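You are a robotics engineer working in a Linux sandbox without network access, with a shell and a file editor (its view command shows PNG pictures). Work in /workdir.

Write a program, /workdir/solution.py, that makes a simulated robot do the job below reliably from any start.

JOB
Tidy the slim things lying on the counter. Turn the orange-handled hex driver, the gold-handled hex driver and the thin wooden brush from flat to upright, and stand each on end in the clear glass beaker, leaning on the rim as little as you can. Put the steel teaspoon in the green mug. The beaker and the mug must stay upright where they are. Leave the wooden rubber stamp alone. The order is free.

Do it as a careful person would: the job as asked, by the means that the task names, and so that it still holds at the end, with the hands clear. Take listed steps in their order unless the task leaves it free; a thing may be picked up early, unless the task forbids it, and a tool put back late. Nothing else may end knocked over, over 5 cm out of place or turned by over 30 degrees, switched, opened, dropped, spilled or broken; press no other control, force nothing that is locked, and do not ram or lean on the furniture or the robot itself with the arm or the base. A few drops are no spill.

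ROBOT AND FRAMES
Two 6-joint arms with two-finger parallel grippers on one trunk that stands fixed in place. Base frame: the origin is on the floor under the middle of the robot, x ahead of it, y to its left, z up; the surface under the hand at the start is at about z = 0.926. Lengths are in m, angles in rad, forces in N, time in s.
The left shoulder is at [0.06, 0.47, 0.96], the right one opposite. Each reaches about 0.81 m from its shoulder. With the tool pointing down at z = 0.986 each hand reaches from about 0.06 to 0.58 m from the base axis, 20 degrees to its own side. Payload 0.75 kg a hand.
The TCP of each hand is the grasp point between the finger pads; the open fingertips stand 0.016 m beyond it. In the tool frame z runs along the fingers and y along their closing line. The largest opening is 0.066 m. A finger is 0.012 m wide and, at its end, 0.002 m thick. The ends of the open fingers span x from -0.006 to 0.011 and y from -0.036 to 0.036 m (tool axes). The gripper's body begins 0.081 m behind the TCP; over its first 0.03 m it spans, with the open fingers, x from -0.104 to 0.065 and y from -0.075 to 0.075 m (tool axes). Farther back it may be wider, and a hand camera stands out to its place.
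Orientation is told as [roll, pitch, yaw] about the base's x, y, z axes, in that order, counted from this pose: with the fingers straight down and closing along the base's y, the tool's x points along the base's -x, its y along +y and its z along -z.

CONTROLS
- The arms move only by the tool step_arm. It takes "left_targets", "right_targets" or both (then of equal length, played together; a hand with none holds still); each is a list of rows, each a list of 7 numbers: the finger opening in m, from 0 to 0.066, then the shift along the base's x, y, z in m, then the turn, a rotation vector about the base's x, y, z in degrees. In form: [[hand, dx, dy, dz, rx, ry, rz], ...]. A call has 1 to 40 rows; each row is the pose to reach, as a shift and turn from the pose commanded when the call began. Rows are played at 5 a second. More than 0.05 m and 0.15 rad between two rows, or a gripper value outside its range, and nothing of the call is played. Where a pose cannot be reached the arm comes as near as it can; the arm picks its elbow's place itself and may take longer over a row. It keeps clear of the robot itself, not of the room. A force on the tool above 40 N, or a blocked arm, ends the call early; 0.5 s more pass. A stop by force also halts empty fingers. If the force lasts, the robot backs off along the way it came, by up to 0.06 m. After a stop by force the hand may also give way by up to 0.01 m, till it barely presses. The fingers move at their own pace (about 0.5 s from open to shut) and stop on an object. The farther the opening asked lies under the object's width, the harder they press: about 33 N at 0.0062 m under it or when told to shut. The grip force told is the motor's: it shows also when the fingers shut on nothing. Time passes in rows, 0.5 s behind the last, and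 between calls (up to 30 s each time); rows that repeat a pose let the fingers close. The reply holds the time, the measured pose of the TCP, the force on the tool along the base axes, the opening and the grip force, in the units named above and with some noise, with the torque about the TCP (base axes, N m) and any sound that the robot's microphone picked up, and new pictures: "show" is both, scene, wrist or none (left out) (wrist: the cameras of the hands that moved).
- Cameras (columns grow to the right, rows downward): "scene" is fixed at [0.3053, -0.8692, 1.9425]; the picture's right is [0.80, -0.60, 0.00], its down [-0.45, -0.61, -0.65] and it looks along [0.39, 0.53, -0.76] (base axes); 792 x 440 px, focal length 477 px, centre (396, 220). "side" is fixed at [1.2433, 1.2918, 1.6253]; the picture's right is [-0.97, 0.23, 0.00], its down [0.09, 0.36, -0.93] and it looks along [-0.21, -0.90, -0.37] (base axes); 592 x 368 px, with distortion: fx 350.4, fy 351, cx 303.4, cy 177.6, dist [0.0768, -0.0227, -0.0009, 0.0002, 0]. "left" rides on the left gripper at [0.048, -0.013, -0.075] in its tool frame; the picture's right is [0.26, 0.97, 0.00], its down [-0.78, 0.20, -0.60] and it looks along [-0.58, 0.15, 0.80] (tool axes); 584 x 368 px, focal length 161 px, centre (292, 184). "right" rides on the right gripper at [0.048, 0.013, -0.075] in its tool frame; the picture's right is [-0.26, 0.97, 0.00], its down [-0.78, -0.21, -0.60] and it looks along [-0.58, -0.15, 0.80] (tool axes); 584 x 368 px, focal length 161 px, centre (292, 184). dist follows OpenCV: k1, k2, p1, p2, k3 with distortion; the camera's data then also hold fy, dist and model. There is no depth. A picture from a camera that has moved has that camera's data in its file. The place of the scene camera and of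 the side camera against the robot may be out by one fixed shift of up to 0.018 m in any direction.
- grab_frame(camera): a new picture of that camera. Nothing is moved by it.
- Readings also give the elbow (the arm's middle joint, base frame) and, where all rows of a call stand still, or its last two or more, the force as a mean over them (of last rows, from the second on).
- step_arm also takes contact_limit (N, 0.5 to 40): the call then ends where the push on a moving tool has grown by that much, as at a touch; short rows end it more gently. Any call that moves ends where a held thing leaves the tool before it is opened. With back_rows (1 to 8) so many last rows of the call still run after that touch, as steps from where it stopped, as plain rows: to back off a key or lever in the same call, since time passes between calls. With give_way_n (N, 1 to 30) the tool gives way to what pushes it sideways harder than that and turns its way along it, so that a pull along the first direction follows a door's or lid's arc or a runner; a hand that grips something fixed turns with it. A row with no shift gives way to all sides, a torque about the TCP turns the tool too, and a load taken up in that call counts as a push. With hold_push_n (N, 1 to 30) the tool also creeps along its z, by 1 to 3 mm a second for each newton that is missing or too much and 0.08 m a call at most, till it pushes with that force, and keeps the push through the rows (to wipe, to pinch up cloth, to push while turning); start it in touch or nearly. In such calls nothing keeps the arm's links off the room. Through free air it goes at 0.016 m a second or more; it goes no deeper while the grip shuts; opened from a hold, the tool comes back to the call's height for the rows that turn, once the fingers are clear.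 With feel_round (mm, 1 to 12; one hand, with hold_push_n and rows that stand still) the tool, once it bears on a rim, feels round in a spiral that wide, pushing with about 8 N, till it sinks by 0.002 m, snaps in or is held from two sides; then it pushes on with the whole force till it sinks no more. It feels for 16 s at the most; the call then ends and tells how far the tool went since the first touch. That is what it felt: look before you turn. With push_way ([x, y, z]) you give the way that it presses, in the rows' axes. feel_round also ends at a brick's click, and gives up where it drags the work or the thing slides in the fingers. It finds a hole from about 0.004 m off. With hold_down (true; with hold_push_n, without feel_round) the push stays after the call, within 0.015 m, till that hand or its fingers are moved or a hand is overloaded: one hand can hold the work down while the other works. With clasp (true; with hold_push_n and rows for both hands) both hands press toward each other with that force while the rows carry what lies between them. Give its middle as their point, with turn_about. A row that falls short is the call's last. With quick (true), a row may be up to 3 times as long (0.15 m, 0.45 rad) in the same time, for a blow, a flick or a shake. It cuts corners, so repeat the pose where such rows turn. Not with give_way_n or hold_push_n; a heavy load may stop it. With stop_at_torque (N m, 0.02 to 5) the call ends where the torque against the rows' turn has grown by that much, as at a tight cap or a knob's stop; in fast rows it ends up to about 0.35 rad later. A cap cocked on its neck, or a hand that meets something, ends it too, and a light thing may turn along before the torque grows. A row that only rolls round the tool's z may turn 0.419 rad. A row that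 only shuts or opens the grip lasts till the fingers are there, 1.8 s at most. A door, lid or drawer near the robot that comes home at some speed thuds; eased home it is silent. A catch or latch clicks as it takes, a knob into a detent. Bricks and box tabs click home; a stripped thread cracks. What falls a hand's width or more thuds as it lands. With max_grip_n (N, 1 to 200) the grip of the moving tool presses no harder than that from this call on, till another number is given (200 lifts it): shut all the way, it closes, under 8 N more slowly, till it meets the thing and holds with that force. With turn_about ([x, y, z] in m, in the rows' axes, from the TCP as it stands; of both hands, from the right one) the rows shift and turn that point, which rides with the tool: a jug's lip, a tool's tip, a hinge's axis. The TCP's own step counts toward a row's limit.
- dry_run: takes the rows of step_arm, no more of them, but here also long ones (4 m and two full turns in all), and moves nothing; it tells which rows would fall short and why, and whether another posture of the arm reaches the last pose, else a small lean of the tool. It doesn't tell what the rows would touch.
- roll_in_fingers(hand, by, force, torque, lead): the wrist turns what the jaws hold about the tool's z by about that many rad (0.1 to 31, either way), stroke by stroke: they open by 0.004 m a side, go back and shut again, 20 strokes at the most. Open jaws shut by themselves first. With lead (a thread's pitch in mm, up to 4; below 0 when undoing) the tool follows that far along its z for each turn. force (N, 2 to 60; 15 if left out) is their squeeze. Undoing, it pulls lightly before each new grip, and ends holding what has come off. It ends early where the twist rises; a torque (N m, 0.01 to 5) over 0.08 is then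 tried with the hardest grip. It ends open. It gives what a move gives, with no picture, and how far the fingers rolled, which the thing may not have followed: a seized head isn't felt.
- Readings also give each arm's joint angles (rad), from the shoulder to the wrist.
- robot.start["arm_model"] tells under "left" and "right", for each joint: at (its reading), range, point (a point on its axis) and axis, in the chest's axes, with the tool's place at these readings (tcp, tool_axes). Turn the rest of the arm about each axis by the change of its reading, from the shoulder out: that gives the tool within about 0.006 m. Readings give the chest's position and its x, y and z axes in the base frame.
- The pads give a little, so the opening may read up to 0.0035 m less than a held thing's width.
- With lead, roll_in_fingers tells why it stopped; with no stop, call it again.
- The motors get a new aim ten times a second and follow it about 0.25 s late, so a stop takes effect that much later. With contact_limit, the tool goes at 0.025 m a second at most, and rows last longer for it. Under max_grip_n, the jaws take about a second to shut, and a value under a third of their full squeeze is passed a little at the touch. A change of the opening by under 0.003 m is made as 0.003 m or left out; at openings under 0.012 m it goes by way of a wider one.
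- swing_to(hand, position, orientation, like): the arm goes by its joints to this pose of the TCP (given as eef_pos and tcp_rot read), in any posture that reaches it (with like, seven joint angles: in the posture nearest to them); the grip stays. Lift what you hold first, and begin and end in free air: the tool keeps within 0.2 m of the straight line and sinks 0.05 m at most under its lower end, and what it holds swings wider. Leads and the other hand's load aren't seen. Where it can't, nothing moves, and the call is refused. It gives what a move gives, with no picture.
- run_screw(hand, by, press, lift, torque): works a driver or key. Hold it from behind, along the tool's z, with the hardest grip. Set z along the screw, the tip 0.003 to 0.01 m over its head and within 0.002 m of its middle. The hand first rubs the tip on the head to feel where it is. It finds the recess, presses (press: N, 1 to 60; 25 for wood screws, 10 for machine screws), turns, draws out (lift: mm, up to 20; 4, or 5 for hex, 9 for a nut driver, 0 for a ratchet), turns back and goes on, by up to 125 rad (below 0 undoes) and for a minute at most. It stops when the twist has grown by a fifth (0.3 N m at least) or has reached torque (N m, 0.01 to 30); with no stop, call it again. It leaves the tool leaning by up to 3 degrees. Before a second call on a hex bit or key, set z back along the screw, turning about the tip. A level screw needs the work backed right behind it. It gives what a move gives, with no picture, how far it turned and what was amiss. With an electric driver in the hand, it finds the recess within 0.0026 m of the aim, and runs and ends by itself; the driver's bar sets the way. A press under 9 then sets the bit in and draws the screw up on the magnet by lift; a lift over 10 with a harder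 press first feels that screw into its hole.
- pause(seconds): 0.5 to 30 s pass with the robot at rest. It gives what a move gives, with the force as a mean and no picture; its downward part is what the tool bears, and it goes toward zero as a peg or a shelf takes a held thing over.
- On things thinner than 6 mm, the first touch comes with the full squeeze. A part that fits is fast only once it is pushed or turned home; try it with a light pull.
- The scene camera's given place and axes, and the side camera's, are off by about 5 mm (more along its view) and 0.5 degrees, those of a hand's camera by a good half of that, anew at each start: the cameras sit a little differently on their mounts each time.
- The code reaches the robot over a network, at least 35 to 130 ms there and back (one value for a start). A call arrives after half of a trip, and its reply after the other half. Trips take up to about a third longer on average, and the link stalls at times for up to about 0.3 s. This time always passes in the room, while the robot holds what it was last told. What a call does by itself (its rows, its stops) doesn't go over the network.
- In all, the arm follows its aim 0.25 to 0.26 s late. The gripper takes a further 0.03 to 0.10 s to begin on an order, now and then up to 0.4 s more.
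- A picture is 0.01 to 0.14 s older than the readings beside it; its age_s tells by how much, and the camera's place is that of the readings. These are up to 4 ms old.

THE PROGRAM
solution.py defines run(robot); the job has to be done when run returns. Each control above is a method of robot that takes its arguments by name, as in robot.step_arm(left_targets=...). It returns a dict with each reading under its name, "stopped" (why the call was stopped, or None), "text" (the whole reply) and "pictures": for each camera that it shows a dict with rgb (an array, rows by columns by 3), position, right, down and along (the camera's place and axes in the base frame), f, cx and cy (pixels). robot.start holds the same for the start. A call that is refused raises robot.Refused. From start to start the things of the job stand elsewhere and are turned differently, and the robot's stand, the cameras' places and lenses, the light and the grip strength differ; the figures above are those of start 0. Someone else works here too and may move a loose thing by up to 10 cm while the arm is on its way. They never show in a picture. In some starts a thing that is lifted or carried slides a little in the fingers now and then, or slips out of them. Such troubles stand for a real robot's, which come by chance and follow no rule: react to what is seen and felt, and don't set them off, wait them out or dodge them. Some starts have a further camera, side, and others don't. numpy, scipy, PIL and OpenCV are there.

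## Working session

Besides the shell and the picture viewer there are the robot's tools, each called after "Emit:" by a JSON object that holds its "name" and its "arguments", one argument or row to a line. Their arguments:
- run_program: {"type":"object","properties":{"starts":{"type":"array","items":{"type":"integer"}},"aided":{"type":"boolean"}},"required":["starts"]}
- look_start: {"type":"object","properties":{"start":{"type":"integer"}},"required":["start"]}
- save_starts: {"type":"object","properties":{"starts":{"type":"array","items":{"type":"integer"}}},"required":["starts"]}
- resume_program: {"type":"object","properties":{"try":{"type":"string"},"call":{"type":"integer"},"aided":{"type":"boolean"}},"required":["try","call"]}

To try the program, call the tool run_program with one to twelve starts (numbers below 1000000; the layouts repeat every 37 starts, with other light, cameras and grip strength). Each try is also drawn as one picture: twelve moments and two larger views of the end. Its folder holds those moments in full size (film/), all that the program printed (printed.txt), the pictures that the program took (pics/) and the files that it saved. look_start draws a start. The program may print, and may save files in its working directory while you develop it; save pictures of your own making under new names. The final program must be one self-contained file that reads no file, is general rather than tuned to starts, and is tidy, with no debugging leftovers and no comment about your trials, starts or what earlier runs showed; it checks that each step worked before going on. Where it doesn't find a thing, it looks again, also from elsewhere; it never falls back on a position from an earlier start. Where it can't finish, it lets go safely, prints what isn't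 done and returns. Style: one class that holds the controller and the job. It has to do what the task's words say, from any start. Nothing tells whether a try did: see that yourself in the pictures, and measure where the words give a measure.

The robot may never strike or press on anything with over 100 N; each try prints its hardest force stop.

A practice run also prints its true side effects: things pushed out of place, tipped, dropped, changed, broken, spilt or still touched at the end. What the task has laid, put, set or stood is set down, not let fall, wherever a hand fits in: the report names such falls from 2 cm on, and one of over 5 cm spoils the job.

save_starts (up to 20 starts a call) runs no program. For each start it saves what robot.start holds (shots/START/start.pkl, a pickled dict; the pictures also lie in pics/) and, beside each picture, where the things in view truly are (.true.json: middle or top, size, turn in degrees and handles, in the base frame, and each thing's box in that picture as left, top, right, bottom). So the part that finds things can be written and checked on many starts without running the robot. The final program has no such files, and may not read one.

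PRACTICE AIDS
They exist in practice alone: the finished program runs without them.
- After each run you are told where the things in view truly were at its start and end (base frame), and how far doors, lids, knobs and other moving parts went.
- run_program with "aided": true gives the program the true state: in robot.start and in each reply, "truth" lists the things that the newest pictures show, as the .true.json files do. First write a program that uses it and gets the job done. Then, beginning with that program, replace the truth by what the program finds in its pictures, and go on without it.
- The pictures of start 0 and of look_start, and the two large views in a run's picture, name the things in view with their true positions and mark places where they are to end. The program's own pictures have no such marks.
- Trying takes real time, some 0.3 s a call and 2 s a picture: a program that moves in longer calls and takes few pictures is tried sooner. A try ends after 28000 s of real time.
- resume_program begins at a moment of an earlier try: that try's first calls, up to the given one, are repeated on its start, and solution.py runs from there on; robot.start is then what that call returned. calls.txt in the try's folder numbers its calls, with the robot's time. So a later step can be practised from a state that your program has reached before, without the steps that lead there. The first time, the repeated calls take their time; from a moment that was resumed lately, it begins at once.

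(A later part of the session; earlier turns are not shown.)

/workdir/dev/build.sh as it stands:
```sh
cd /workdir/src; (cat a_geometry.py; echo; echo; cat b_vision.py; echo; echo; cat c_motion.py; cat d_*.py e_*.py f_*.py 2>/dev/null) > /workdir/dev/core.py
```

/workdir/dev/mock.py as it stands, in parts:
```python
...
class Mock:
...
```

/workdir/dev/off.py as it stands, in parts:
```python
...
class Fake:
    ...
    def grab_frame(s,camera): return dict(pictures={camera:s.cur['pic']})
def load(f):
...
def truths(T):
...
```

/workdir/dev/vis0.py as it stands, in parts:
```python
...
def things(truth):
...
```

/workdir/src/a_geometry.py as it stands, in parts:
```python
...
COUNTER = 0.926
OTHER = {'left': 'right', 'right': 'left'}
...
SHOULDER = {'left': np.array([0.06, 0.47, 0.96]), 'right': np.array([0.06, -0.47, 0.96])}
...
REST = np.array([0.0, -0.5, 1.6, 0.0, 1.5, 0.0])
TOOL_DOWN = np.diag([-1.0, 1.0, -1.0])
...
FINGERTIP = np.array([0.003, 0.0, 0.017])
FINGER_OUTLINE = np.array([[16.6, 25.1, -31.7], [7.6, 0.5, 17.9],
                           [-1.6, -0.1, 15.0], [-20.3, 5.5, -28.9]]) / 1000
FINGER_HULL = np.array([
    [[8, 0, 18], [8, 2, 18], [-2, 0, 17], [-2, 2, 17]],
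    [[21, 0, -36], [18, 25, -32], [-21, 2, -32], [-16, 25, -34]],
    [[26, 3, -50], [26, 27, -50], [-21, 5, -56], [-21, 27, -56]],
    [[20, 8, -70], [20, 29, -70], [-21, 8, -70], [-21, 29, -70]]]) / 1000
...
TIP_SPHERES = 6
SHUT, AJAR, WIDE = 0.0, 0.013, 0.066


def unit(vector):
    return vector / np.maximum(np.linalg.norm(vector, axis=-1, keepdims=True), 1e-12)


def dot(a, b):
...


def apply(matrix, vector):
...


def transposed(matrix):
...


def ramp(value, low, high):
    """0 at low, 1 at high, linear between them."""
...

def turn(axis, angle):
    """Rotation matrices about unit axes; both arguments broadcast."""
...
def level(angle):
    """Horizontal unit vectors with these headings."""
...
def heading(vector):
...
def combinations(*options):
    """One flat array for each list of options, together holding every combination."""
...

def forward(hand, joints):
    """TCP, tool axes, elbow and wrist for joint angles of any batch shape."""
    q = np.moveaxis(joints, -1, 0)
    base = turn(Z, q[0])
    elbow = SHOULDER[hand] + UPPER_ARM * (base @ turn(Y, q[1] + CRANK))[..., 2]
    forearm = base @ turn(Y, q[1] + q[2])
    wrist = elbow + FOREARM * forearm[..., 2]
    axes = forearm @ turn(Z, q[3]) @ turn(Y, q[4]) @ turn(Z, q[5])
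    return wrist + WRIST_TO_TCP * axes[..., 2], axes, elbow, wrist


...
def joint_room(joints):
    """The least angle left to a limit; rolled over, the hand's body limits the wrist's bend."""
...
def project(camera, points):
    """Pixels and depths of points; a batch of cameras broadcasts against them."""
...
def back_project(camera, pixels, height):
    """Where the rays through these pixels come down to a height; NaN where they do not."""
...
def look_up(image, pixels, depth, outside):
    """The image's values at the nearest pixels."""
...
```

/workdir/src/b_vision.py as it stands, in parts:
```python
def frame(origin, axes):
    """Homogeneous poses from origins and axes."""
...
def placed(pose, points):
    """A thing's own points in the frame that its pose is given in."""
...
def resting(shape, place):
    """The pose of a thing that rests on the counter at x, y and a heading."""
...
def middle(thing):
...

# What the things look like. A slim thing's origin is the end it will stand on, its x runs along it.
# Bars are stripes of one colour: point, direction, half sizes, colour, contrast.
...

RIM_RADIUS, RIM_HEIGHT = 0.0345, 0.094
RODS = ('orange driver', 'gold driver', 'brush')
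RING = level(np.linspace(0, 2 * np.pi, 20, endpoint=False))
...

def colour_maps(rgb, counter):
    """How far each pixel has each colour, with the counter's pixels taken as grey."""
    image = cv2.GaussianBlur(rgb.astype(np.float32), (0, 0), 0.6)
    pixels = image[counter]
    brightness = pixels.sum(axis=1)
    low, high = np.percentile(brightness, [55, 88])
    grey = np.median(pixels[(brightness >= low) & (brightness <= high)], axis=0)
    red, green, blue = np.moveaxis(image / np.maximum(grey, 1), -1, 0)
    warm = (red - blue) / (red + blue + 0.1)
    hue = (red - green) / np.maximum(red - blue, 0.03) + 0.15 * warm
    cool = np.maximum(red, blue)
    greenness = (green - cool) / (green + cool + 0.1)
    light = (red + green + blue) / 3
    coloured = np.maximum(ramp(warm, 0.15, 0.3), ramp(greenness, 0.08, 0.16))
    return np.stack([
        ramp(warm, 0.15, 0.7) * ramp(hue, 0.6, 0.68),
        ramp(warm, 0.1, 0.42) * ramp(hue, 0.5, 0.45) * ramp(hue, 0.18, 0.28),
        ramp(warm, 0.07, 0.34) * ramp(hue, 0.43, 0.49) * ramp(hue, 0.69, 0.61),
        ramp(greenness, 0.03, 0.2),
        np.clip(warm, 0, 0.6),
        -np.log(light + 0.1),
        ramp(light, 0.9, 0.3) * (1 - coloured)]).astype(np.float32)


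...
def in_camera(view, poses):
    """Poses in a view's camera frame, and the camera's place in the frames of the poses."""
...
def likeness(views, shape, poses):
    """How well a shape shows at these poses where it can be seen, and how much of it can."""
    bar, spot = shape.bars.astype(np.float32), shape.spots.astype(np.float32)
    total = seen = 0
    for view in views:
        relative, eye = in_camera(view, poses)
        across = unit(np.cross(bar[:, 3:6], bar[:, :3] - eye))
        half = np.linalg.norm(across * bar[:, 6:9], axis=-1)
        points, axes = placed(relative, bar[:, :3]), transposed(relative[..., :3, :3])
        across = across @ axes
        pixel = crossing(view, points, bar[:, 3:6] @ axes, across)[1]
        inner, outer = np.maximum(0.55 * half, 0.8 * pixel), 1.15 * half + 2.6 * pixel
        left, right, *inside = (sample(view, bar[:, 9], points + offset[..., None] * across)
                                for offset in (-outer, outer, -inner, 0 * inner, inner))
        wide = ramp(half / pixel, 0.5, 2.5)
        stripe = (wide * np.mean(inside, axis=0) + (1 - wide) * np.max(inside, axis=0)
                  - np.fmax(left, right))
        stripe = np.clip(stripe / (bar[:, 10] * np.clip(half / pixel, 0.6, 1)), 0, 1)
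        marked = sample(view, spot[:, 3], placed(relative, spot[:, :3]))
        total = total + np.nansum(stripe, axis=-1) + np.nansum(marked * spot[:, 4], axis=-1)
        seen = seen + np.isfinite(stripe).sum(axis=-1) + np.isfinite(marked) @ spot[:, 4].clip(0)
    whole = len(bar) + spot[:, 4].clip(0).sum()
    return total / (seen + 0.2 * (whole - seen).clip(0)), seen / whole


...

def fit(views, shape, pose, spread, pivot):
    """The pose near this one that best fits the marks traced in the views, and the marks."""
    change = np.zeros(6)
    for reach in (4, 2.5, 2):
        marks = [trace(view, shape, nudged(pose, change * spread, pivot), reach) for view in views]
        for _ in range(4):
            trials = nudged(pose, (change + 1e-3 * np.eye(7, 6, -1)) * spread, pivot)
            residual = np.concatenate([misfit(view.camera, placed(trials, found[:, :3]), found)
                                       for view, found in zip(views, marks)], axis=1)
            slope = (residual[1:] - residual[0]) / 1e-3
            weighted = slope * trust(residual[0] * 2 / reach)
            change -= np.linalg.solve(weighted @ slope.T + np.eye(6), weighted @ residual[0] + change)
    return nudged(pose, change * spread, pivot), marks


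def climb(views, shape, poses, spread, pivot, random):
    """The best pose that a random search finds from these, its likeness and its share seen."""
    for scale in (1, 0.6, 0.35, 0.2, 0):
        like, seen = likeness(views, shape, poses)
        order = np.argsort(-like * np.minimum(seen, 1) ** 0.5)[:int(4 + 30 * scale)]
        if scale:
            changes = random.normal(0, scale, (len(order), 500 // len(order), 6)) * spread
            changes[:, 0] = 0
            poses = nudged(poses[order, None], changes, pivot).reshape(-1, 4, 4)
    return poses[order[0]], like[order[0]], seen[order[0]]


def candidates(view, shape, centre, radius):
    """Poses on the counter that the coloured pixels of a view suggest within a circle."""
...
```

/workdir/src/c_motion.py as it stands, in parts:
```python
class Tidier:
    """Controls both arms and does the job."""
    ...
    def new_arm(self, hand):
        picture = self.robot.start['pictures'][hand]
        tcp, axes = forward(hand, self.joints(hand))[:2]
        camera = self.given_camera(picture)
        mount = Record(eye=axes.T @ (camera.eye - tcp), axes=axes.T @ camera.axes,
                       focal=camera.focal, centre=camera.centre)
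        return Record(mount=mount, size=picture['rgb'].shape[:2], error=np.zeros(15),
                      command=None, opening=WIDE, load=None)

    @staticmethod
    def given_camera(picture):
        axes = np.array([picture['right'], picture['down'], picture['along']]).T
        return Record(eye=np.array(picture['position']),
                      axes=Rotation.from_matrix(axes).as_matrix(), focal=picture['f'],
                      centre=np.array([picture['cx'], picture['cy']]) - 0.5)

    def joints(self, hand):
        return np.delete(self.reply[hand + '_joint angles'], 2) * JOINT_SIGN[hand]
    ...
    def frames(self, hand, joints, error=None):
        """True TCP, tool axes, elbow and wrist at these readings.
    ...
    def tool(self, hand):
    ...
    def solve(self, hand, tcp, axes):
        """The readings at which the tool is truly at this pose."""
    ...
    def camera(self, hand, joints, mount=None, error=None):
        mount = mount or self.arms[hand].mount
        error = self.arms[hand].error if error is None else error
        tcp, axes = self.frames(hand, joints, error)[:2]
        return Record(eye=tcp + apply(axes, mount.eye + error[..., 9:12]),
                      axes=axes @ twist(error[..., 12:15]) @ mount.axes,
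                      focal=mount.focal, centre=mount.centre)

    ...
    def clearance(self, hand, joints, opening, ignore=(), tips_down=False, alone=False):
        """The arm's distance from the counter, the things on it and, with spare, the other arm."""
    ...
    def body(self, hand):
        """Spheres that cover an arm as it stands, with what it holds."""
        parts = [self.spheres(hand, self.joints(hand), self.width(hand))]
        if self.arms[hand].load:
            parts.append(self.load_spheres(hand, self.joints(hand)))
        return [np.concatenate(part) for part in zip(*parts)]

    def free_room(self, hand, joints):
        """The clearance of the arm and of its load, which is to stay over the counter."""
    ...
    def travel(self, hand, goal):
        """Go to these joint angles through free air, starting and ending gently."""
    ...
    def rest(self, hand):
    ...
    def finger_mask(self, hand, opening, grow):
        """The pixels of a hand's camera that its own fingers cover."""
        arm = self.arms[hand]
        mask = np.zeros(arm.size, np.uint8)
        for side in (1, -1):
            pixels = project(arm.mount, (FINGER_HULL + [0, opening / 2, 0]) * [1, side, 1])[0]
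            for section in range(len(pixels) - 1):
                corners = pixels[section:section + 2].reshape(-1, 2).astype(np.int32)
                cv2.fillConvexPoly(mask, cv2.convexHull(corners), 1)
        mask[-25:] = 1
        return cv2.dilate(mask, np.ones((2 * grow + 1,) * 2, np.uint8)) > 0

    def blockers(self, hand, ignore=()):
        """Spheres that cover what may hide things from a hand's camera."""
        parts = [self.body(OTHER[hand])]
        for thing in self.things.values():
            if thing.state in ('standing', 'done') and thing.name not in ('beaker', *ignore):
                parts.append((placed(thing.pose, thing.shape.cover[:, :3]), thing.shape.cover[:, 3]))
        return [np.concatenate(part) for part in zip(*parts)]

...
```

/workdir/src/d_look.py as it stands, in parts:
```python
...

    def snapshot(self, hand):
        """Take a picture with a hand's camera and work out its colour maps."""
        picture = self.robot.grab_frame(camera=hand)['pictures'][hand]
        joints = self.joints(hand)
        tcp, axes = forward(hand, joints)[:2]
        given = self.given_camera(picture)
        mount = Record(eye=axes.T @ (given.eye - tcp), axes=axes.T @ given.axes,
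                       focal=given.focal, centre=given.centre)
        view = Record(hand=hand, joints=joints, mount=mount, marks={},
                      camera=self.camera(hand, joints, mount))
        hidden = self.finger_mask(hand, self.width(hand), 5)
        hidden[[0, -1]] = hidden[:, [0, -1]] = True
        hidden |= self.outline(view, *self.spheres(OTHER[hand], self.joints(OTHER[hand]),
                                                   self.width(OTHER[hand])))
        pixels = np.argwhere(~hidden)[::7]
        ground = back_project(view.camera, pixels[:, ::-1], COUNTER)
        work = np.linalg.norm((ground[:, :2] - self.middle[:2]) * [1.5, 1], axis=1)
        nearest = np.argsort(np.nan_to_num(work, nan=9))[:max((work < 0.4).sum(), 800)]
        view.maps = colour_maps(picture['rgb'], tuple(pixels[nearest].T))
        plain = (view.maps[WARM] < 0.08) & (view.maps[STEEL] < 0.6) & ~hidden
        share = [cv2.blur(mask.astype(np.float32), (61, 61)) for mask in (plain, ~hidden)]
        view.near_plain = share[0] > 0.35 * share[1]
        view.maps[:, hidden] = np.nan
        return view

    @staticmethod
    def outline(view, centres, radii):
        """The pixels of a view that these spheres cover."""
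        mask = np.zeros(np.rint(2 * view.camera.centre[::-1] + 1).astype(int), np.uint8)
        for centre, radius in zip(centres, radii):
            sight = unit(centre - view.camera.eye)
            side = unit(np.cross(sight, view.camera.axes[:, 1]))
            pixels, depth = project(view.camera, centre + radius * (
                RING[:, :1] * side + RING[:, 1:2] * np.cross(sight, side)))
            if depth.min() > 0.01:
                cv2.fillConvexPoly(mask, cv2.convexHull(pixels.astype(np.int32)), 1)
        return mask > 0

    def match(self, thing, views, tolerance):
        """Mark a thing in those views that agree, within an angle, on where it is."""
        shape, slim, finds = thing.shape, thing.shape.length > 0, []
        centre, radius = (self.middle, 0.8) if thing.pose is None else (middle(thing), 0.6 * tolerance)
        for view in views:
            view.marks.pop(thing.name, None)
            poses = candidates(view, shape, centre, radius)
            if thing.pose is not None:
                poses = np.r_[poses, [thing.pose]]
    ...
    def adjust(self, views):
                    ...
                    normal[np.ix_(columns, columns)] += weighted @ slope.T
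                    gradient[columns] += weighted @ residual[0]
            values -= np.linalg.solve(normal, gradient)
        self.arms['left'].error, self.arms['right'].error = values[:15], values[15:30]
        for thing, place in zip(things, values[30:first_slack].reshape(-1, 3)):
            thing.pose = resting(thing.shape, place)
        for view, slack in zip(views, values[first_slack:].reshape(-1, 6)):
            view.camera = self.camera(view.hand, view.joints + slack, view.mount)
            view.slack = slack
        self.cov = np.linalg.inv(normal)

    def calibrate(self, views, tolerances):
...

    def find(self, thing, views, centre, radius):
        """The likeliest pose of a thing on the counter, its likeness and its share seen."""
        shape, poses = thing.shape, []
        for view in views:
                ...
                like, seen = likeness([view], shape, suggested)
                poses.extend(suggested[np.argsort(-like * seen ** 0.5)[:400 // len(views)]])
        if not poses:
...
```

View /workdir/dev/a.png

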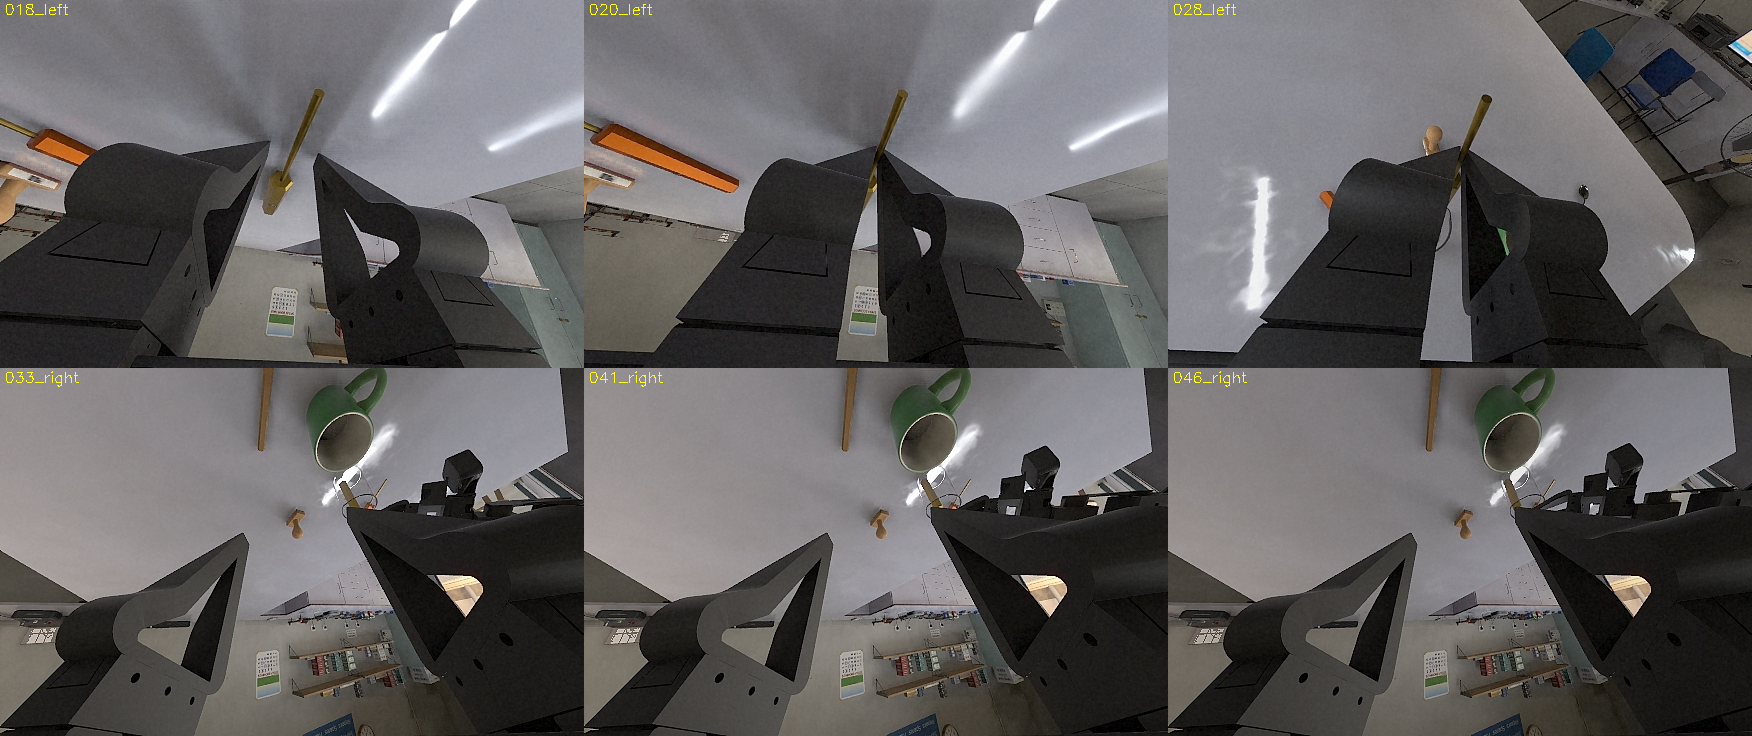

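```bash
cd /workdir; python - <<'EOF'
def sub(f,a,b,n=1):
    s=open(f).read(); assert a in s,(f,a); open(f,'w').write(s.replace(a,b) if n==0 else s.replace(a,b,n))
A,B,C,D=['src/'+x for x in('a_geometry.py','b_vision.py','c_motion.py','d_look.py')]
s=open(B).read()
i,j=s.index('# What the things look like.'),s.index('def colour_maps')
s=s[:i]+'''# What the things look like. A slim thing's origin is its foot, the end it will stand on,
# and its x runs along it.
# Bars are stripes of one colour: point, direction, half sizes, colour, contrast.
# Ends are where such a stripe stops: point, outward direction, radius, colour, contrast.
# Spots are points that have a colour, or with a negative weight lack it: point, colour, weight.
# Bulk is for keeping clear (point, radius, rise) and cover for what it hides (point, radius).
# Holds are where it can be pinched: point, width, cost.
ORANGE, GOLD, WOOD, GREEN, WARM, DARK, STEEL = range(7)


def bars(first, last, count, radius, colour, contrast, direction=X):
    return [[*(along * direction), *direction, radius, radius, radius, colour, contrast]
            for along in np.linspace(first, last, count)]


def beads(first, last, radius):
    count = int((last - first) / 0.011)
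    return [[along, 0, 0, radius, radius]
            for along in np.linspace(first + radius, last - radius, count)]


def shape(**parts):
    tables = {'bars': 11, 'ends': 9, 'spots': 5, 'bulk': 5, 'holds': 5}
    parts.update({name: np.reshape(parts.get(name, []), (-1, width))
                  for name, width in tables.items()})
    parts['cover'] = np.reshape(parts.get('cover', parts['bulk'][:, :4]), (-1, 4))
    return Record(**{'length': 0.0, 'height': 0.0, 'round': False, **parts})


def driver_shape(colour):
    return shape(
        length=0.165, height=0.008, vessel='beaker', seed=(colour, 0.041 * X),
        bars=bars(0.008, 0.074, 7, 0.0088, colour, 0.7) + bars(0.096, 0.158, 5, 0.0017, WARM, 0.25),
        ends=[[0.0005, 0, 0, *-X, 0.007, colour, 0.7], [0.164, 0, 0, *X, 0.001, WARM, 0.2]],
        spots=[[-0.014, 0, 0, colour, -1.0]],
        bulk=beads(0, 0.082, 0.0095) + beads(0.082, 0.165, 0.003),
        holds=[[0.122, 0, 0, 0.0034, 0], [0.134, 0, 0, 0.0034, 1], [0.11, 0, 0, 0.0034, 1],
               [0.15, 0, 0, 0.0034, 3], [0.06, 0, 0, 0.018, 0], [0.02, 0, 0, 0.017, 1]])


def spoon_point(along):
    """A point of the spoon's middle line, which arches between the bowl and the handle's end."""
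    return [along, 0, np.interp(along, [0.03, 0.055, 0.08, 0.1, 0.12],
                                [0, 0.0035, 0.0015, -0.0026, -0.0045])]


RIM_RADIUS, RIM_HEIGHT = 0.0345, 0.094
RODS = ('orange driver', 'gold driver', 'brush')
RING = level(np.linspace(0, 2 * np.pi, 20, endpoint=False))
SHAPES = {
    'orange driver': driver_shape(ORANGE),
    'gold driver': driver_shape(GOLD),
    'brush': shape(
        length=0.159, height=0.0055, vessel='beaker', seed=(WOOD, 0.055 * X),
        bars=bars(0.007, 0.103, 8, 0.0055, WOOD, 0.6) + bars(0.142, 0.152, 2, 0.006, WARM, 0.12),
        ends=[[0, 0, 0, *-X, 0.005, WOOD, 0.6], [0.114, 0, 0, *X, 0.0, WOOD, 0.6]],
        spots=[[-0.011, 0, 0, WOOD, -1.0], [0.125, 0, 0, WOOD, -2.0]],
        bulk=beads(0, 0.159, 0.007),
        holds=[[0.123, 0, 0, 0.014, 0], [0.108, 0, 0, 0.013, 1], [0.07, 0, 0, 0.012, 0],
               [0.04, 0, 0, 0.011, 1], [0.015, 0, 0, 0.011, 3]]),
    'spoon': shape(
        length=0.14, height=0.007, vessel='mug', seed=(STEEL, 0.022 * X),
        bars=[[*spoon_point(along), *X, 0, half, thick, STEEL, 0.45]
              for stations, half, thick in (((0.012, 0.018, 0.024, 0.03), 0.0135, 0.004),
                                            ((0.055, 0.07, 0.085), 0.0025, 0.0015),
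                                            ((0.1, 0.111, 0.122, 0.132), 0.004, 0.0015))
              for along in stations],
        ends=[[0, 0, 0, *-X, 0.0, STEEL, 0.45], [*spoon_point(0.14), *X, 0.0, STEEL, 0.45]],
        spots=[[-0.01, 0, 0, STEEL, -1.0], [*spoon_point(0.149), STEEL, -1.0]],
        bulk=beads(0, 0.055, 0.015) + beads(0.05, 0.14, 0.006),
        holds=[[*spoon_point(0.098), 0.007, 0], [*spoon_point(0.108), 0.008, 1.5],
               [*spoon_point(0.07), 0.005, 0]]),
    'beaker': shape(
        round=True, floor=0.004, seed=(None, RIM_RADIUS * X + RIM_HEIGHT * Z),
        bars=[[*(RIM_RADIUS * out + RIM_HEIGHT * Z), *np.cross(Z, out), *[0.0008] * 3, DARK, 0.15]
              for out in RING],
        bulk=[[0, 0, 0, 0.038, 0.095]], cover=[]),
    'mug': shape(
        floor=0.01, seed=(GREEN, 0.02 * Z),
        bars=bars(0.008, 0.04, 5, 0.039, GREEN, 0.7, Z),
        ends=[[0, 0, 0.004, *-Z, 0.038, GREEN, 0.7]],
        spots=[[x, 0, z, GREEN, 0.4] for x, z in
               ((0.055, 0.08), (0.068, 0.073), (0.072, 0.058), (0.064, 0.04), (0.052, 0.028))],
        bulk=[[0, 0, 0, 0.04, 0.095], [0.048, 0, 0, 0.01, 0.088], [0.066, 0, 0, 0.012, 0.085]],
        cover=[[0, 0, 0.018, 0.043], [0, 0, 0.048, 0.043], [0, 0, 0.078, 0.043],
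               [0.058, 0, 0.068, 0.021], [0.055, 0, 0.04, 0.021]]),
    'stamp': shape(
        seed=(WOOD, 0.01 * Z),
        spots=([[0, 0, z, WOOD, 1.0] for z in (0.025, 0.04, 0.055, 0.068)]
               + [[x, y, 0.012, WOOD, 0.6] for x in (-0.022, 0.022) for y in (-0.008, 0.008)]
               + [[*(0.05 * out + 0.01 * Z), WOOD, -0.3] for out in RING[::4]]),
        bulk=[[0, 0, 0, 0.038, 0.03], [0, 0, 0, 0.02, 0.08]],
        cover=[[0, 0, 0.012, 0.036], [0, 0, 0.055, 0.025]]),
}


def finger_shape(camera, opening):
    """The edges of the open fingertips in the tool frame, as the hand's own camera sees them."""
    stations = [(a, b, share) for a, b in ((1, 0), (2, 3)) for share in (0.07, 0.15, 0.25, 0.35)]
    stations += [(1, 2, share) for share in (0.3, 0.5, 0.7)]
    ends = []
    for side in (1, -1):
        corners = (FINGER_OUTLINE + [0, opening / 2, 0]) * [1, side, 1]
        for a, b, share in stations:
            point = corners[a] + share * (corners[b] - corners[a])
            out = unit(np.cross(corners[b] - corners[a], point - camera.eye))
            ends.append([*point, *out * np.sign(out @ (point - corners.mean(axis=0))), 0, 0, 0.5])
    return shape(ends=ends)


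'''+s[j:]
open(B,'w').write(s)
sub(B,'''    total = seen = 0
    for view in views:
        relative, eye = in_camera(view, poses)
''','''    total = seen = 0
    distances = [np.linalg.norm(poses[..., :3, 3] - view.camera.eye, axis=-1) for view in views]
    weights = (np.maximum(np.min(distances, axis=0), 0.3) / np.maximum(distances, 0.3)) ** 2
    for view, weight in zip(views, weights):
        relative, eye = in_camera(view, poses)
''')
sub(B,'''        total = total + np.nansum(stripe, axis=-1) + np.nansum(marked * spot[:, 4], axis=-1)
        seen = seen + np.isfinite(stripe).sum(axis=-1) + np.isfinite(marked) @ spot[:, 4].clip(0)
''','''        total += weight * (np.nansum(stripe, axis=-1) + np.nansum(marked * spot[:, 4], axis=-1))
        seen += weight * (np.isfinite(stripe).sum(axis=-1) + np.isfinite(marked) @ spot[:, 4].clip(0))
''')
sub(B,"def fit(views, shape, pose, spread, pivot):","def fit(views, shape, pose, spread, pivot, reaches=(4, 2.5, 2)):")
sub(B,"for reach in (4, 2.5, 2):","for reach in reaches:")
sub(B,"np.argsort(-like * np.minimum(seen, 1) ** 0.5)","np.argsort(-like * seen ** 0.5)")
sub(B,"ramp(light, 0.9, 0.3) * (1 - coloured)]).astype(np.float32)","cv2.morphologyEx(ramp(light, 0.9, 0.3) * (1 - coloured), cv2.MORPH_CLOSE, np.ones((3, 3)))\n    ]).astype(np.float32)")

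# motion additions
sub(C,"command=None, opening=WIDE, load=None)","command=None, opening=WIDE, load=None, booked=[], shift=np.zeros(3))")
sub(C,"return Record(eye=tcp + apply(axes, mount.eye + error[..., 9:12]),","return Record(eye=tcp + apply(axes, mount.eye + self.arms[hand].shift + error[..., 9:12]),")
sub(C,'''        """Spheres that cover an arm as it stands, with what it holds."""
        parts = [self.spheres(hand, self.joints(hand), self.width(hand))]
''','''        """Spheres that cover an arm as it stands and where it is about to go, with its load."""
        parts = [self.spheres(hand, joints, self.width(hand))
                 for joints in [self.joints(hand), *self.arms[hand].booked]]
''')
sub(C,"pixels = project(arm.mount, (FINGER_HULL + [0, opening / 2, 0]) * [1, side, 1])[0]","hull = (FINGER_HULL + [0, opening / 2, 0]) * [1, side, 1]\n            pixels = project(arm.mount, hull - arm.shift)[0]")
s=open(C).read()
i=s.index('    def blockers(')
s=s[:i]+'''    def covers(self, ignore=()):
        """Spheres that cover what stands on the counter and may hide other things."""
        parts = [np.c_[placed(thing.pose, thing.shape.cover[:, :3]), thing.shape.cover[:, 3]]
                 for thing in self.things.values()
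                 if thing.state == 'standing' and thing.name not in ignore]
        spheres = np.concatenate([np.zeros((0, 4)), *parts])
        return spheres[:, :3], spheres[:, 3]

    def viewpoint(self, hand, targets, merit, ignore=(), border=15, shielded=None):
        """Joint angles with the best merit(joints, rays, seen) for looking at the targets.

        Only so many of the first targets as are shielded can be hidden by things or the other arm.
        """
        hidden = self.finger_mask(hand, self.width(hand), border + 5)
        hidden[:border] = hidden[:, :border] = hidden[:, -border:] = True
        other = OTHER[hand]
        last = [self.joints(other), *self.arms[other].booked][-1]
        centres, radii = (np.concatenate(part) for part in
                          zip(self.covers(ignore), self.spheres(other, last, self.width(other))))
        bearing = heading(targets.mean(axis=0) - SHOULDER[hand])
        joints = self.random.uniform([bearing - 0.8, -0.7, 0.5, -2.0, 0.35, -2.7],
                                     [bearing + 0.8, 1.1, 2.3, 2.0, 1.9, 2.7], (8000, 6))
        for spread in (0.25, 0.12, 0.05):
            joints = joints[joint_room(joints) > 0.1]
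            joints = joints[self.frames(hand, joints)[0][:, 2] > COUNTER + 0.06]
            camera = self.camera(hand, joints[:, None])
            rays = targets - camera.eye
            seen = ~look_up(hidden, *project(camera, targets), True)
            best = np.argsort(-merit(joints, rays, seen))[:400]
            joints, rays, seen = joints[best], rays[best], seen[best]
            towards = centres - camera.eye[best]
            nearest = unit(rays[:, :shielded]) @ transposed(towards)
            missed = dot(towards, towards)[:, None] - nearest ** 2 > radii ** 2
            seen[:, :shielded] &= (missed | (nearest < 0)).all(axis=-1)
            value = merit(joints, rays, seen) - 100 * ramp(self.free_room(hand, joints), 0.04, 0)
            joints = joints[np.argsort(-value)[:20]]
            best = joints[0]
            joints = np.r_[joints, np.repeat(joints, 60, 0) + self.random.normal(0, spread, (1200, 6))]
        if self.free_room(hand, best) < 0.025:
            raise RuntimeError(f'no room for the {hand} hand to look')
        return best
'''
open(C,'w').write(s)

s=open(D).read()
i,j=s.index('    def snapshot'),s.index('    @staticmethod')
s=s[:i]+'''    def snapshot(self, hand):
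        """Take a picture with a hand's camera."""
        picture = self.robot.grab_frame(camera=hand)['pictures'][hand]
        joints, other = self.joints(hand), OTHER[hand]
        tcp, axes = forward(hand, joints)[:2]
        given = self.given_camera(picture)
        mount = Record(eye=axes.T @ (given.eye - tcp), axes=axes.T @ given.axes,
                       focal=given.focal, centre=given.centre)
        view = Record(hand=hand, joints=joints, mount=mount, rgb=picture['rgb'], marks={},
                      opening=self.width(hand),
                      other_arm=self.spheres(other, self.joints(other), self.width(other)))
        self.develop(view)
        return view

    def develop(self, view):
        """Work out a view's camera and its colour maps, which leave out the robot itself."""
        view.camera = self.camera(view.hand, view.joints, view.mount)
        hidden = self.finger_mask(view.hand, view.opening, 4) | self.outline(view, *view.other_arm)
        hidden[[0, -1]] = hidden[:, [0, -1]] = True
        pixels = np.argwhere(~hidden)[::7]
        ground = back_project(view.camera, pixels[:, ::-1], COUNTER)
        work = np.linalg.norm((ground[:, :2] - self.middle[:2]) * [1.5, 1], axis=1)
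        nearest = np.argsort(np.nan_to_num(work, nan=9))[:max((work < 0.4).sum(), 800)]
        view.maps = colour_maps(view.rgb, tuple(pixels[nearest].T))
        plain = (view.maps[WARM] < 0.08) & (view.maps[STEEL] < 0.6) & ~hidden
        share = [cv2.blur(mask.astype(np.float32), (61, 61)) for mask in (plain, ~hidden)]
        view.near_plain = share[0] > 0.35 * share[1]
        view.maps[:, hidden] = np.nan

'''+s[j:]
s=s.replace("mask = np.zeros(np.rint(2 * view.camera.centre[::-1] + 1).astype(int), np.uint8)","mask = np.zeros(view.rgb.shape[:2], np.uint8)")
s=s.replace('''    def match(self''','''    def unblocked(self, view, thing, near=None):
        """The view without the other standing things, or without those in front of a point."""
        centres, radii = self.covers([thing.name])
        if near is not None:
            front = (centres - near)[:, :2] @ unit((view.camera.eye - near)[:2]) > -0.005
            centres, radii = centres[front], radii[front]
        maps = np.where(self.outline(view, centres, radii), np.float32('nan'), view.maps)
        return Record(camera=view.camera, maps=maps, near_plain=view.near_plain)

    def find_fingers(self, hand, views):
        """Tell from the open fingers in these views how far the camera is off its given place."""
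        arm, shadows = self.arms[hand], []
        for view in views:
            light = cv2.GaussianBlur(view.rgb.astype(np.float32).mean(axis=2), (0, 0), 0.6)
            dark = 1 - np.minimum(light / np.percentile(light[:130], 75), 1.2)
            shadows.append(Record(camera=arm.mount, maps=dark[None].astype(np.float32)))
        pose = fit(shadows, finger_shape(arm.mount, views[0].opening), np.eye(4),
                   np.array([0.004, 0.004, 0.004, 0, 0, 0]), 0, (12, 6, 3, 2))[0]
        arm.shift = -pose[:3, 3]
        for view in views:
            self.develop(view)

    def match(self''')
s=s.replace("            view.slack = slack\n        self.cov = np.linalg.inv(normal)\n","")
i=s.index('    def find(self')
s=s[:i]+'''    def locate(self, thing, views, radius):
        """Look for a thing on the counter around its last place; tell whether it is there."""
        shape, slim = thing.shape, thing.shape.length > 0
        views = [self.unblocked(view, thing) for view in views]
        centre, poses = (self.middle, []) if thing.pose is None else (middle(thing), [])
        if thing.state not in ('lost', 'held'):
            poses.append(thing.pose)
        for view in views:
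            suggested = candidates(view, shape, centre, radius)
            if len(suggested):
                like, seen = likeness([view], shape, suggested)
                poses.extend(suggested[np.argsort(-like * seen ** 0.5)[:400 // len(views)]])
        if not poses:
            return False
        spread = np.array([0.003, 0.003, 0, 0, 0, 0.04 * slim])
        pose, like, seen = climb(views, shape, np.array(poses), spread, shape.length / 2, self.random)
        if not slim and not shape.round:
            poses = pose @ frame(np.zeros(3), turn(Z, np.linspace(0, 2 * np.pi, 36, endpoint=False)))
            pose, like, seen = climb(views, shape, poses, spread, 0, self.random)
        thing.like = like, seen
        if like < 0.45 or seen < 0.35:
            return False
        if len(shape.bars):
            pose = fit(views, shape, pose, spread, shape.length / 2)[0]
        thing.pose, thing.state = pose, 'lying' if slim else 'standing'
        return True

    def scan(self, hand, targets, weights, views, near):
        """Look at weighted points from a new side; those that were well seen lose weight."""
        earlier = np.array([view.joints for view in views if view.hand == hand] + [REST + 9])

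        def sharpness(rays, seen):
            distance = np.linalg.norm(rays, axis=-1)
            return seen * np.minimum(1, near / distance) ** 2 * ramp(-rays[..., 2] / distance, 0.3, 0.7)

        def merit(joints, rays, seen):
            apart = np.linalg.norm((joints[:, None] - earlier) * [2, 1.5, 1.5, 1, 1.5, 0.6], axis=-1)
            novelty = np.minimum(apart.min(axis=1), 2)
            return sharpness(rays, seen) @ weights / weights.sum() * (
                (0.2 + novelty) if near < 0.35 else (1 + 0.2 * novelty))

        self.travel(hand, self.viewpoint(hand, targets, merit, border=20))
        views.append(self.snapshot(hand))
        camera = views[-1].camera
        seen = np.isfinite(look_up(views[-1].maps[DARK], *project(camera, targets), np.nan))
        return weights * (1 - 0.6 * sharpness(targets - camera.eye, seen))

    def survey(self):
        """Look the counter over, calibrate both arms on what lies there and find everything."""
        views, weights = [], np.ones(len(WORK_AREA))
        for hand in OTHER:
            self.rest(hand)
        for hand in OTHER:
            for _ in range(3):
                weights = self.scan(hand, WORK_AREA, weights, views, 0.4)
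            self.find_fingers(hand, views[-3:])
            self.rest(hand)
        self.calibrate(views, [0.17])
        for name in ('mug', 'beaker', 'spoon'):
            self.locate(self.things[name], views, 0.8)
        places = np.array([middle(thing) for thing in self.things.values()
                           if thing.pose is not None and thing.name != 'mug'])
        targets = np.r_[places + 0.04 * X, places - 0.04 * X] if len(places) > 2 else WORK_AREA
        for hand in OTHER:
            for _ in range(4):
                self.scan(hand, targets, np.ones(len(targets)), views, 0.33)
            self.rest(hand)
        self.calibrate(views, [0.17, 0.06, 0.025])
        for thing in self.things.values():
            thing.state = 'lost'
        for name in ('mug', 'beaker', *RODS, 'stamp', 'spoon'):
            self.locate(self.things[name], views, 0.8)
        self.surveyed = True
'''
open(D,'w').write(s)
sub(A,'''def forward(hand, joints):''','''def forward(hand, joints):''')
sub(B,"RIM_RADIUS, RIM_HEIGHT = 0.0345, 0.094\n","WORK_AREA = np.column_stack(combinations(np.linspace(0.35, 0.78, 6), np.linspace(-0.75, 0.55, 14),\n                                         [COUNTER]))\nRIM_RADIUS, RIM_HEIGHT = 0.0345, 0.094\n")
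EOF
cat > src/e_plan.py <<'EOF'

    # Planning

    def strain(self, hand, tools, opening, ignore):
        """The cost of passing through the tool poses along the last axis; infinite if it cannot."""
        joints = self.solve(hand, tools[..., :3, 3], tools[..., :3, :3])
        room = joint_room(joints).min(axis=-1)
        possible = (room > 0.02) & (np.ptp(joints, axis=-2).max(axis=-1) < 1.0)
        gap = np.zeros(room.shape)
        if possible.any():
            gap[possible] = self.clearance(hand, joints[possible], opening, ignore,
                                           tips_down=True, alone=True).min(axis=-1)
        cost = (5 * ramp(room, 0.3, 0) ** 2 + 5 * ramp(gap, 0.016, 0) ** 2
                + 0.1 * joints[..., 0, 3] ** 2 + 0.03 * joints[..., 0, 5] ** 2)
        return np.where(gap > 0.002, cost, np.inf)

    def reach_cost(self, hand, thing, tools, opening):
        """The cost of bringing the fingers around a thing at these tool poses."""
        way = tools[..., None, :, :] @ frame(np.outer([0, -STAND_OFF], Z), np.eye(3))
        return self.strain(hand, way, opening, [thing.name])

    @staticmethod
    def pinches(thing, askew):
        """Ways to pinch a lying thing: the tool in its frame, and its pose in the shut fingers.

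        Fingers that come askew turn the thing as they shut.
        """
        pinches = []
        for *point, width, cost in thing.shape.holds:
            skew, roll, pitch, side = combinations(
                np.radians([0, -25, 25, -50, 50] if askew else [0]), np.radians(np.linspace(-30, 30, 9)),
                np.radians(np.linspace(-8, 52, 9)), [0, np.pi])
            square = turn(Y, pitch) @ TOOL_DOWN @ turn(Z, side)
            axes = turn(Z, skew) @ turn(X, roll) @ square
            opening = np.maximum(width + 0.01, AJAR) + 0.022 * np.abs(np.tan(skew))
            corner = 0.005 * np.abs(axes[:, 2, 0]) + (opening / 2 + 0.001) * np.abs(axes[:, 2, 1])
            depth = (thing.shape.height + point[2] - corner) / -axes[:, 2, 2]
            contact = FINGERTIP - np.outer(depth, Z)
            costs = (cost + ((pitch - 0.38) / 0.4) ** 2 + (roll / 0.3) ** 2 + (skew / 0.5) ** 2
                     + 0.5 * side + 3 * ramp(depth, 0.005, 0.0015) ** 2)
            tools = frame(point - apply(axes, contact), axes)
            held = frame(contact - apply(transposed(square), point), transposed(square))
            pinches += [Record(tool=tools[n], held=held[n], opening=opening[n], cost=costs[n],
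                               width=width, along=point[0]) for n in np.flatnonzero(depth > 0.0015)]
        return sorted(pinches, key=lambda pinch: pinch.cost)

    def nearest_hand(self, thing):
        place = self.middle if thing.pose is None else middle(thing)
        return min(OTHER, key=lambda hand: np.linalg.norm(place - SHOULDER[hand]))

    def spot(self, thing, hand):
        """Where a thing is to stand, from the middle of its vessel.

        The rods share three spots near the wall; the one that faces the last rod's arm comes last.
        """
        if thing.name not in RODS:
            return np.zeros(3)
        centre = self.things['beaker'].pose[:3, 3]
        others = [self.things[name] for name in RODS if name != thing.name]
        shoulders = [SHOULDER[self.nearest_hand(other)] for other in others if other.state != 'standing']
        gate = heading([SHOULDER[hand], *shoulders][-1] - centre)
        angles = np.linspace(-np.pi / 3, np.pi / 3, 41)
        spots = SPOT_RADIUS * level(gate + angles[:, None] + np.radians([0, 120, -120]))
        gaps = np.full(spots.shape[:2], 0.02)
        for other in others:
            if other.state == 'standing':
                bulk = placed(other.pose, other.shape.bulk[:, :3]) - centre
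                apart = np.linalg.norm((spots[..., None, :] - bulk)[..., :2], axis=-1)
                gaps = np.minimum(gaps, (apart - other.shape.bulk[:, 3]).min(axis=-1))
        needed = 1 + len(shoulders)
        best = np.argmax(np.sort(gaps)[:, -needed] - 0.002 * np.abs(angles))
        free = spots[best, np.argsort(gaps[best])[-needed:]]
        return min(free, key=lambda spot: spot @ sum(shoulders, -len(shoulders) * centre))

    def upright(self, thing, spot, spin):
        """The pose of a thing that stands on a spot in its vessel."""
        vessel = self.things[thing.shape.vessel]
        foot = vessel.pose[:3, 3] + spot + vessel.shape.floor * Z
        return frame(foot, turn(Z, spin) @ turn(Y, -np.pi / 2))

    def way_in(self, hand, thing, held, spot):
        """The best way to stand a thing, held so, on a spot: beside, over, down and away."""
        spins = np.linspace(0, 2 * np.pi, 48, endpoint=False)
        down = self.upright(thing, spot, spins) @ np.linalg.inv(held)
        back = -STAND_OFF * down[:, :3, 2]
        rise = (RIM_HEIGHT + OVER_RIM - self.things[thing.shape.vessel].shape.floor) * Z
        shifts = np.stack(np.broadcast_arrays(back * [1, 1, 0] + rise, rise, 0 * rise, back), axis=1)
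        tools = frame(down[:, None, :3, 3] + shifts, down[:, None, :3, :3])
        costs = self.strain(hand, tools, thing.shape.holds[0, 3] + LET_GO, [thing.name])
        bulk = thing.shape.bulk
        lane = np.linspace(tools[:, 0], tools[:, 1], 6) @ held
        gap = self.gaps(placed(lane, bulk[:, :3]), bulk[:, 3], [thing.name, thing.shape.vessel])
        costs += 8 * ramp(gap.min(axis=(0, 2)), 0.007, -0.003) ** 2
        best = np.argmin(costs)
        return Record(cost=costs[best], spin=spins[best], spot=spot, tools=tools[best])

    def plan(self, thing):
        """The cheapest hand and pinch with which a lying thing goes straight into its vessel."""
        best = Record(cost=np.inf)
        pinches = [pinch for pinch in self.pinches(thing, False) if pinch.along > RIM_HEIGHT]
        tools = thing.pose @ np.array([pinch.tool for pinch in pinches])
        for hand in OTHER:
            spot = self.spot(thing, hand)
            costs = [pinch.cost for pinch in pinches] + self.reach_cost(hand, thing, tools, 0.025)
            for index in np.argsort(costs):
                if costs[index] >= best.cost:
                    break
                cost = costs[index] + self.way_in(hand, thing, pinches[index].held, spot).cost
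                if cost < best.cost:
                    best = Record(cost=cost, hand=hand, pinch=pinches[index], berth=None)
        return best
EOF
python - <<'EOF'
def sub(f,a,b,n=1):
    s=open(f).read(); assert a in s,(f,a); open(f,'w').write(s.replace(a,b) if n==0 else s.replace(a,b,n))
sub('/workdir/src/a_geometry.py',"SHUT, AJAR, WIDE = 0.0, 0.013, 0.066\n","SHUT, AJAR, WIDE = 0.0, 0.013, 0.066\n\n# Distances kept while working.\nSTAND_OFF, OVER_RIM, SPOT_RADIUS, LET_GO = 0.05, 0.016, 0.0165, 0.012\n")
EOF
cat > dev/t8.py <<'EOF'
from off import *
import mock
np.set_printoptions(suppress=True,linewidth=200)
def world(n):
    m=mock.Mock(n); s=Tidier(m); T=truths(m.start['truth']); s.surveyed=True
    for k,p in T.items():
        name={'d0':'orange driver','d1':'gold driver'}.get(k,k)
        if name in s.things:
            t=s.things[name]; t.pose=resting(t.shape,p); t.state='lying' if t.shape.length else 'standing'
    return s
def show(p):
    if not np.isfinite(p.cost): return 'NONE'
    R=p.pinch.tool[:3,:3]
    return '%s %.1f s%.0f p%.0f r%.0f%s'%(p.hand[0],p.cost,p.pinch.along*1e3,np.degrees(np.arcsin(-R[0,2])),np.degrees(np.arctan2(R[1,2],-R[2,2])),'' if R[0,0]<0 else ' flip')
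if __name__=='__main__':
  for n in map(int,sys.argv[1:]) if len(sys.argv)>1 else range(37):
    s=world(n); o=[]; t0=time.time()
    for name in (*RODS,'spoon'):
        t=s.things[name]
        if t.pose is None: o.append('?'); continue
        p=s.plan(t); o.append(show(p))
        hand=p.hand if np.isfinite(p.cost) else 'right'
        t.pose=s.upright(t,s.spot(t,hand),0.); t.state='standing'
    print(n,' | '.join(o),'%.0fs'%(time.time()-t0),flush=True)
EOF
sh dev/build.sh; export OMP_NUM_THREADS=1; python dev/t8.py
```

```text
0 l 1.6 s122 p7 r15 | l 0.6 s122 p30 r-7 | r 0.8 s123 p22 r0 | r 2.2 s98 p15 r0 0s
1 l 0.3 s122 p22 r0 | l 0.4 s122 p22 r0 | r 0.9 s123 p22 r0 | r 2.4 s98 p15 r0 0s
2 r 4.5 s122 p-0 r22 | l 0.2 s122 p22 r0 | r 1.2 s123 p7 r0 | r 6.4 s108 p-0 r7 0s
3 l 2.0 s122 p15 r0 flip | l 0.2 s122 p22 r0 | r 2.6 s123 p22 r0 | r 2.1 s98 p15 r0 0s
4 l 3.6 s122 p-8 r-15 | l 0.2 s122 p22 r0 | r 4.3 s123 p-0 r15 | r 2.7 s98 p15 r0 0s
5 l 7.1 s122 p-0 r30 | l 0.3 s122 p15 r0 | r 1.1 s123 p15 r0 | r 2.2 s98 p15 r0 1s
6 l 1.0 s122 p22 r15 | l 1.5 s122 p7 r15 | r 0.9 s123 p22 r0 | NONE 0s
7 l 0.3 s122 p30 r0 | l 0.6 s122 p30 r7 | r 1.1 s123 p22 r0 | r 2.2 s98 p15 r0 0s
8 l 1.9 s122 p-0 r7 | l 4.0 s122 p-8 r-22 | NONE | NONE 0s
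9 l 0.3 s122 p22 r0 | l 0.4 s122 p22 r0 | r 0.8 s123 p22 r0 | r 2.3 s98 p15 r0 0s
10 l 0.3 s122 p22 r0 | l 0.2 s122 p22 r0 | NONE | r 5.1 s108 p-0 r0 0s
11 l 0.3 s122 p22 r0 | l 0.3 s122 p22 r0 | NONE | r 2.8 s98 p30 r0 0s
12 l 7.6 s122 p-8 r-30 | l 1.0 s122 p37 r7 | r 7.9 s123 p-0 r15 | r 2.1 s98 p15 r0 0s
13 l 2.3 s122 p-0 r15 | l 0.5 s122 p15 r-7 | r 9.9 s123 p-0 r-15 | NONE 0s
14 l 2.1 s122 p-0 r-15 | l 0.3 s122 p22 r0 | r 1.0 s123 p30 r0 | r 2.2 s98 p15 r0 0s
15 NONE | l 0.3 s122 p22 r0 | r 1.1 s123 p22 r0 | r 2.2 s98 p15 r0 0s
16 l 0.4 s122 p22 r7 | l 0.5 s122 p15 r-7 | r 6.5 s123 p-8 r15 | NONE 0s
17 l 0.7 s122 p15 r7 | l 6.5 s122 p-8 r-30 | r 0.9 s123 p22 r0 | NONE 0s
18 l 0.3 s122 p22 r0 | l 0.3 s122 p22 r0 | r 1.0 s123 p15 r0 | r 2.3 s98 p15 r0 0s
19 l 3.0 s122 p7 r-22 | l 1.6 s122 p-0 r-7 | r 6.6 s123 p-0 r15 | r 2.7 s98 p15 r0 0s
20 l 0.4 s122 p30 r0 | l 0.3 s122 p22 r0 | NONE | r 2.2 s98 p15 r0 0s
21 l 8.3 s134 p-8 r-30 | l 1.5 s122 p-0 r7 | r 1.2 s123 p7 r0 | r 3.4 s108 p7 r0 0s
22 l 4.2 s134 p-8 r15 | l 0.6 s122 p15 r0 | NONE | r 8.2 s98 p7 r15 0s
23 l 0.2 s122 p22 r0 | l 0.3 s122 p22 r0 | r 0.8 s123 p22 r0 | r 6.0 s108 p-0 r0 0s
24 l 1.2 s122 p22 r15 | l 0.3 s122 p22 r0 | r 1.0 s123 p15 r0 | r 2.9 s98 p30 r0 0s
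25 l 0.3 s122 p22 r0 | l 0.2 s122 p22 r0 | NONE | r 2.2 s98 p15 r0 0s
26 r 5.7 s122 p52 r7 flip | l 12.1 s110 p-8 r-30 | r 11.1 s108 p-8 r15 | r 2.8 s98 p30 r0 0s
27 l 2.1 s122 p30 r-7 flip | l 1.0 s122 p37 r-7 | r 0.9 s123 p22 r0 | r 6.8 s108 p-0 r-7 0s
28 l 0.3 s122 p30 r0 | l 0.3 s122 p22 r0 | r 2.5 s123 p-0 r7 | r 2.3 s98 p15 r0 0s
29 l 1.8 s122 p22 r0 flip | l 0.3 s122 p22 r0 | r 1.9 s123 p7 r7 | r 2.3 s98 p15 r0 0s
30 l 0.2 s122 p22 r0 | l 0.4 s122 p22 r7 | NONE | r 6.8 s98 p7 r-15 0s
31 r 3.9 s122 p-8 r7 | r 2.8 s122 p22 r-23 | r 2.4 s123 p7 r-7 | r 2.2 s98 p15 r0 0s
32 r 0.6 s122 p22 r-7 | l 4.8 s122 p-8 r22 | r 1.0 s123 p30 r0 | r 2.2 s98 p15 r0 1s
33 l 1.1 s122 p15 r-7 | NONE | r 1.4 s123 p7 r0 | ? 0s
34 l 3.5 s122 p-0 r-22 | l 1.0 s122 p7 r-7 | r 0.9 s123 p22 r0 | r 2.3 s98 p15 r0 0s
35 r 3.5 s122 p-0 r-22 | l 2.3 s122 p7 r0 flip | r 0.8 s123 p22 r0 | r 2.2 s98 p15 r0 2s
36 NONE | l 0.2 s122 p22 r0 | r 0.8 s123 p22 r0 | r 2.2 s98 p15 r0 0s
```

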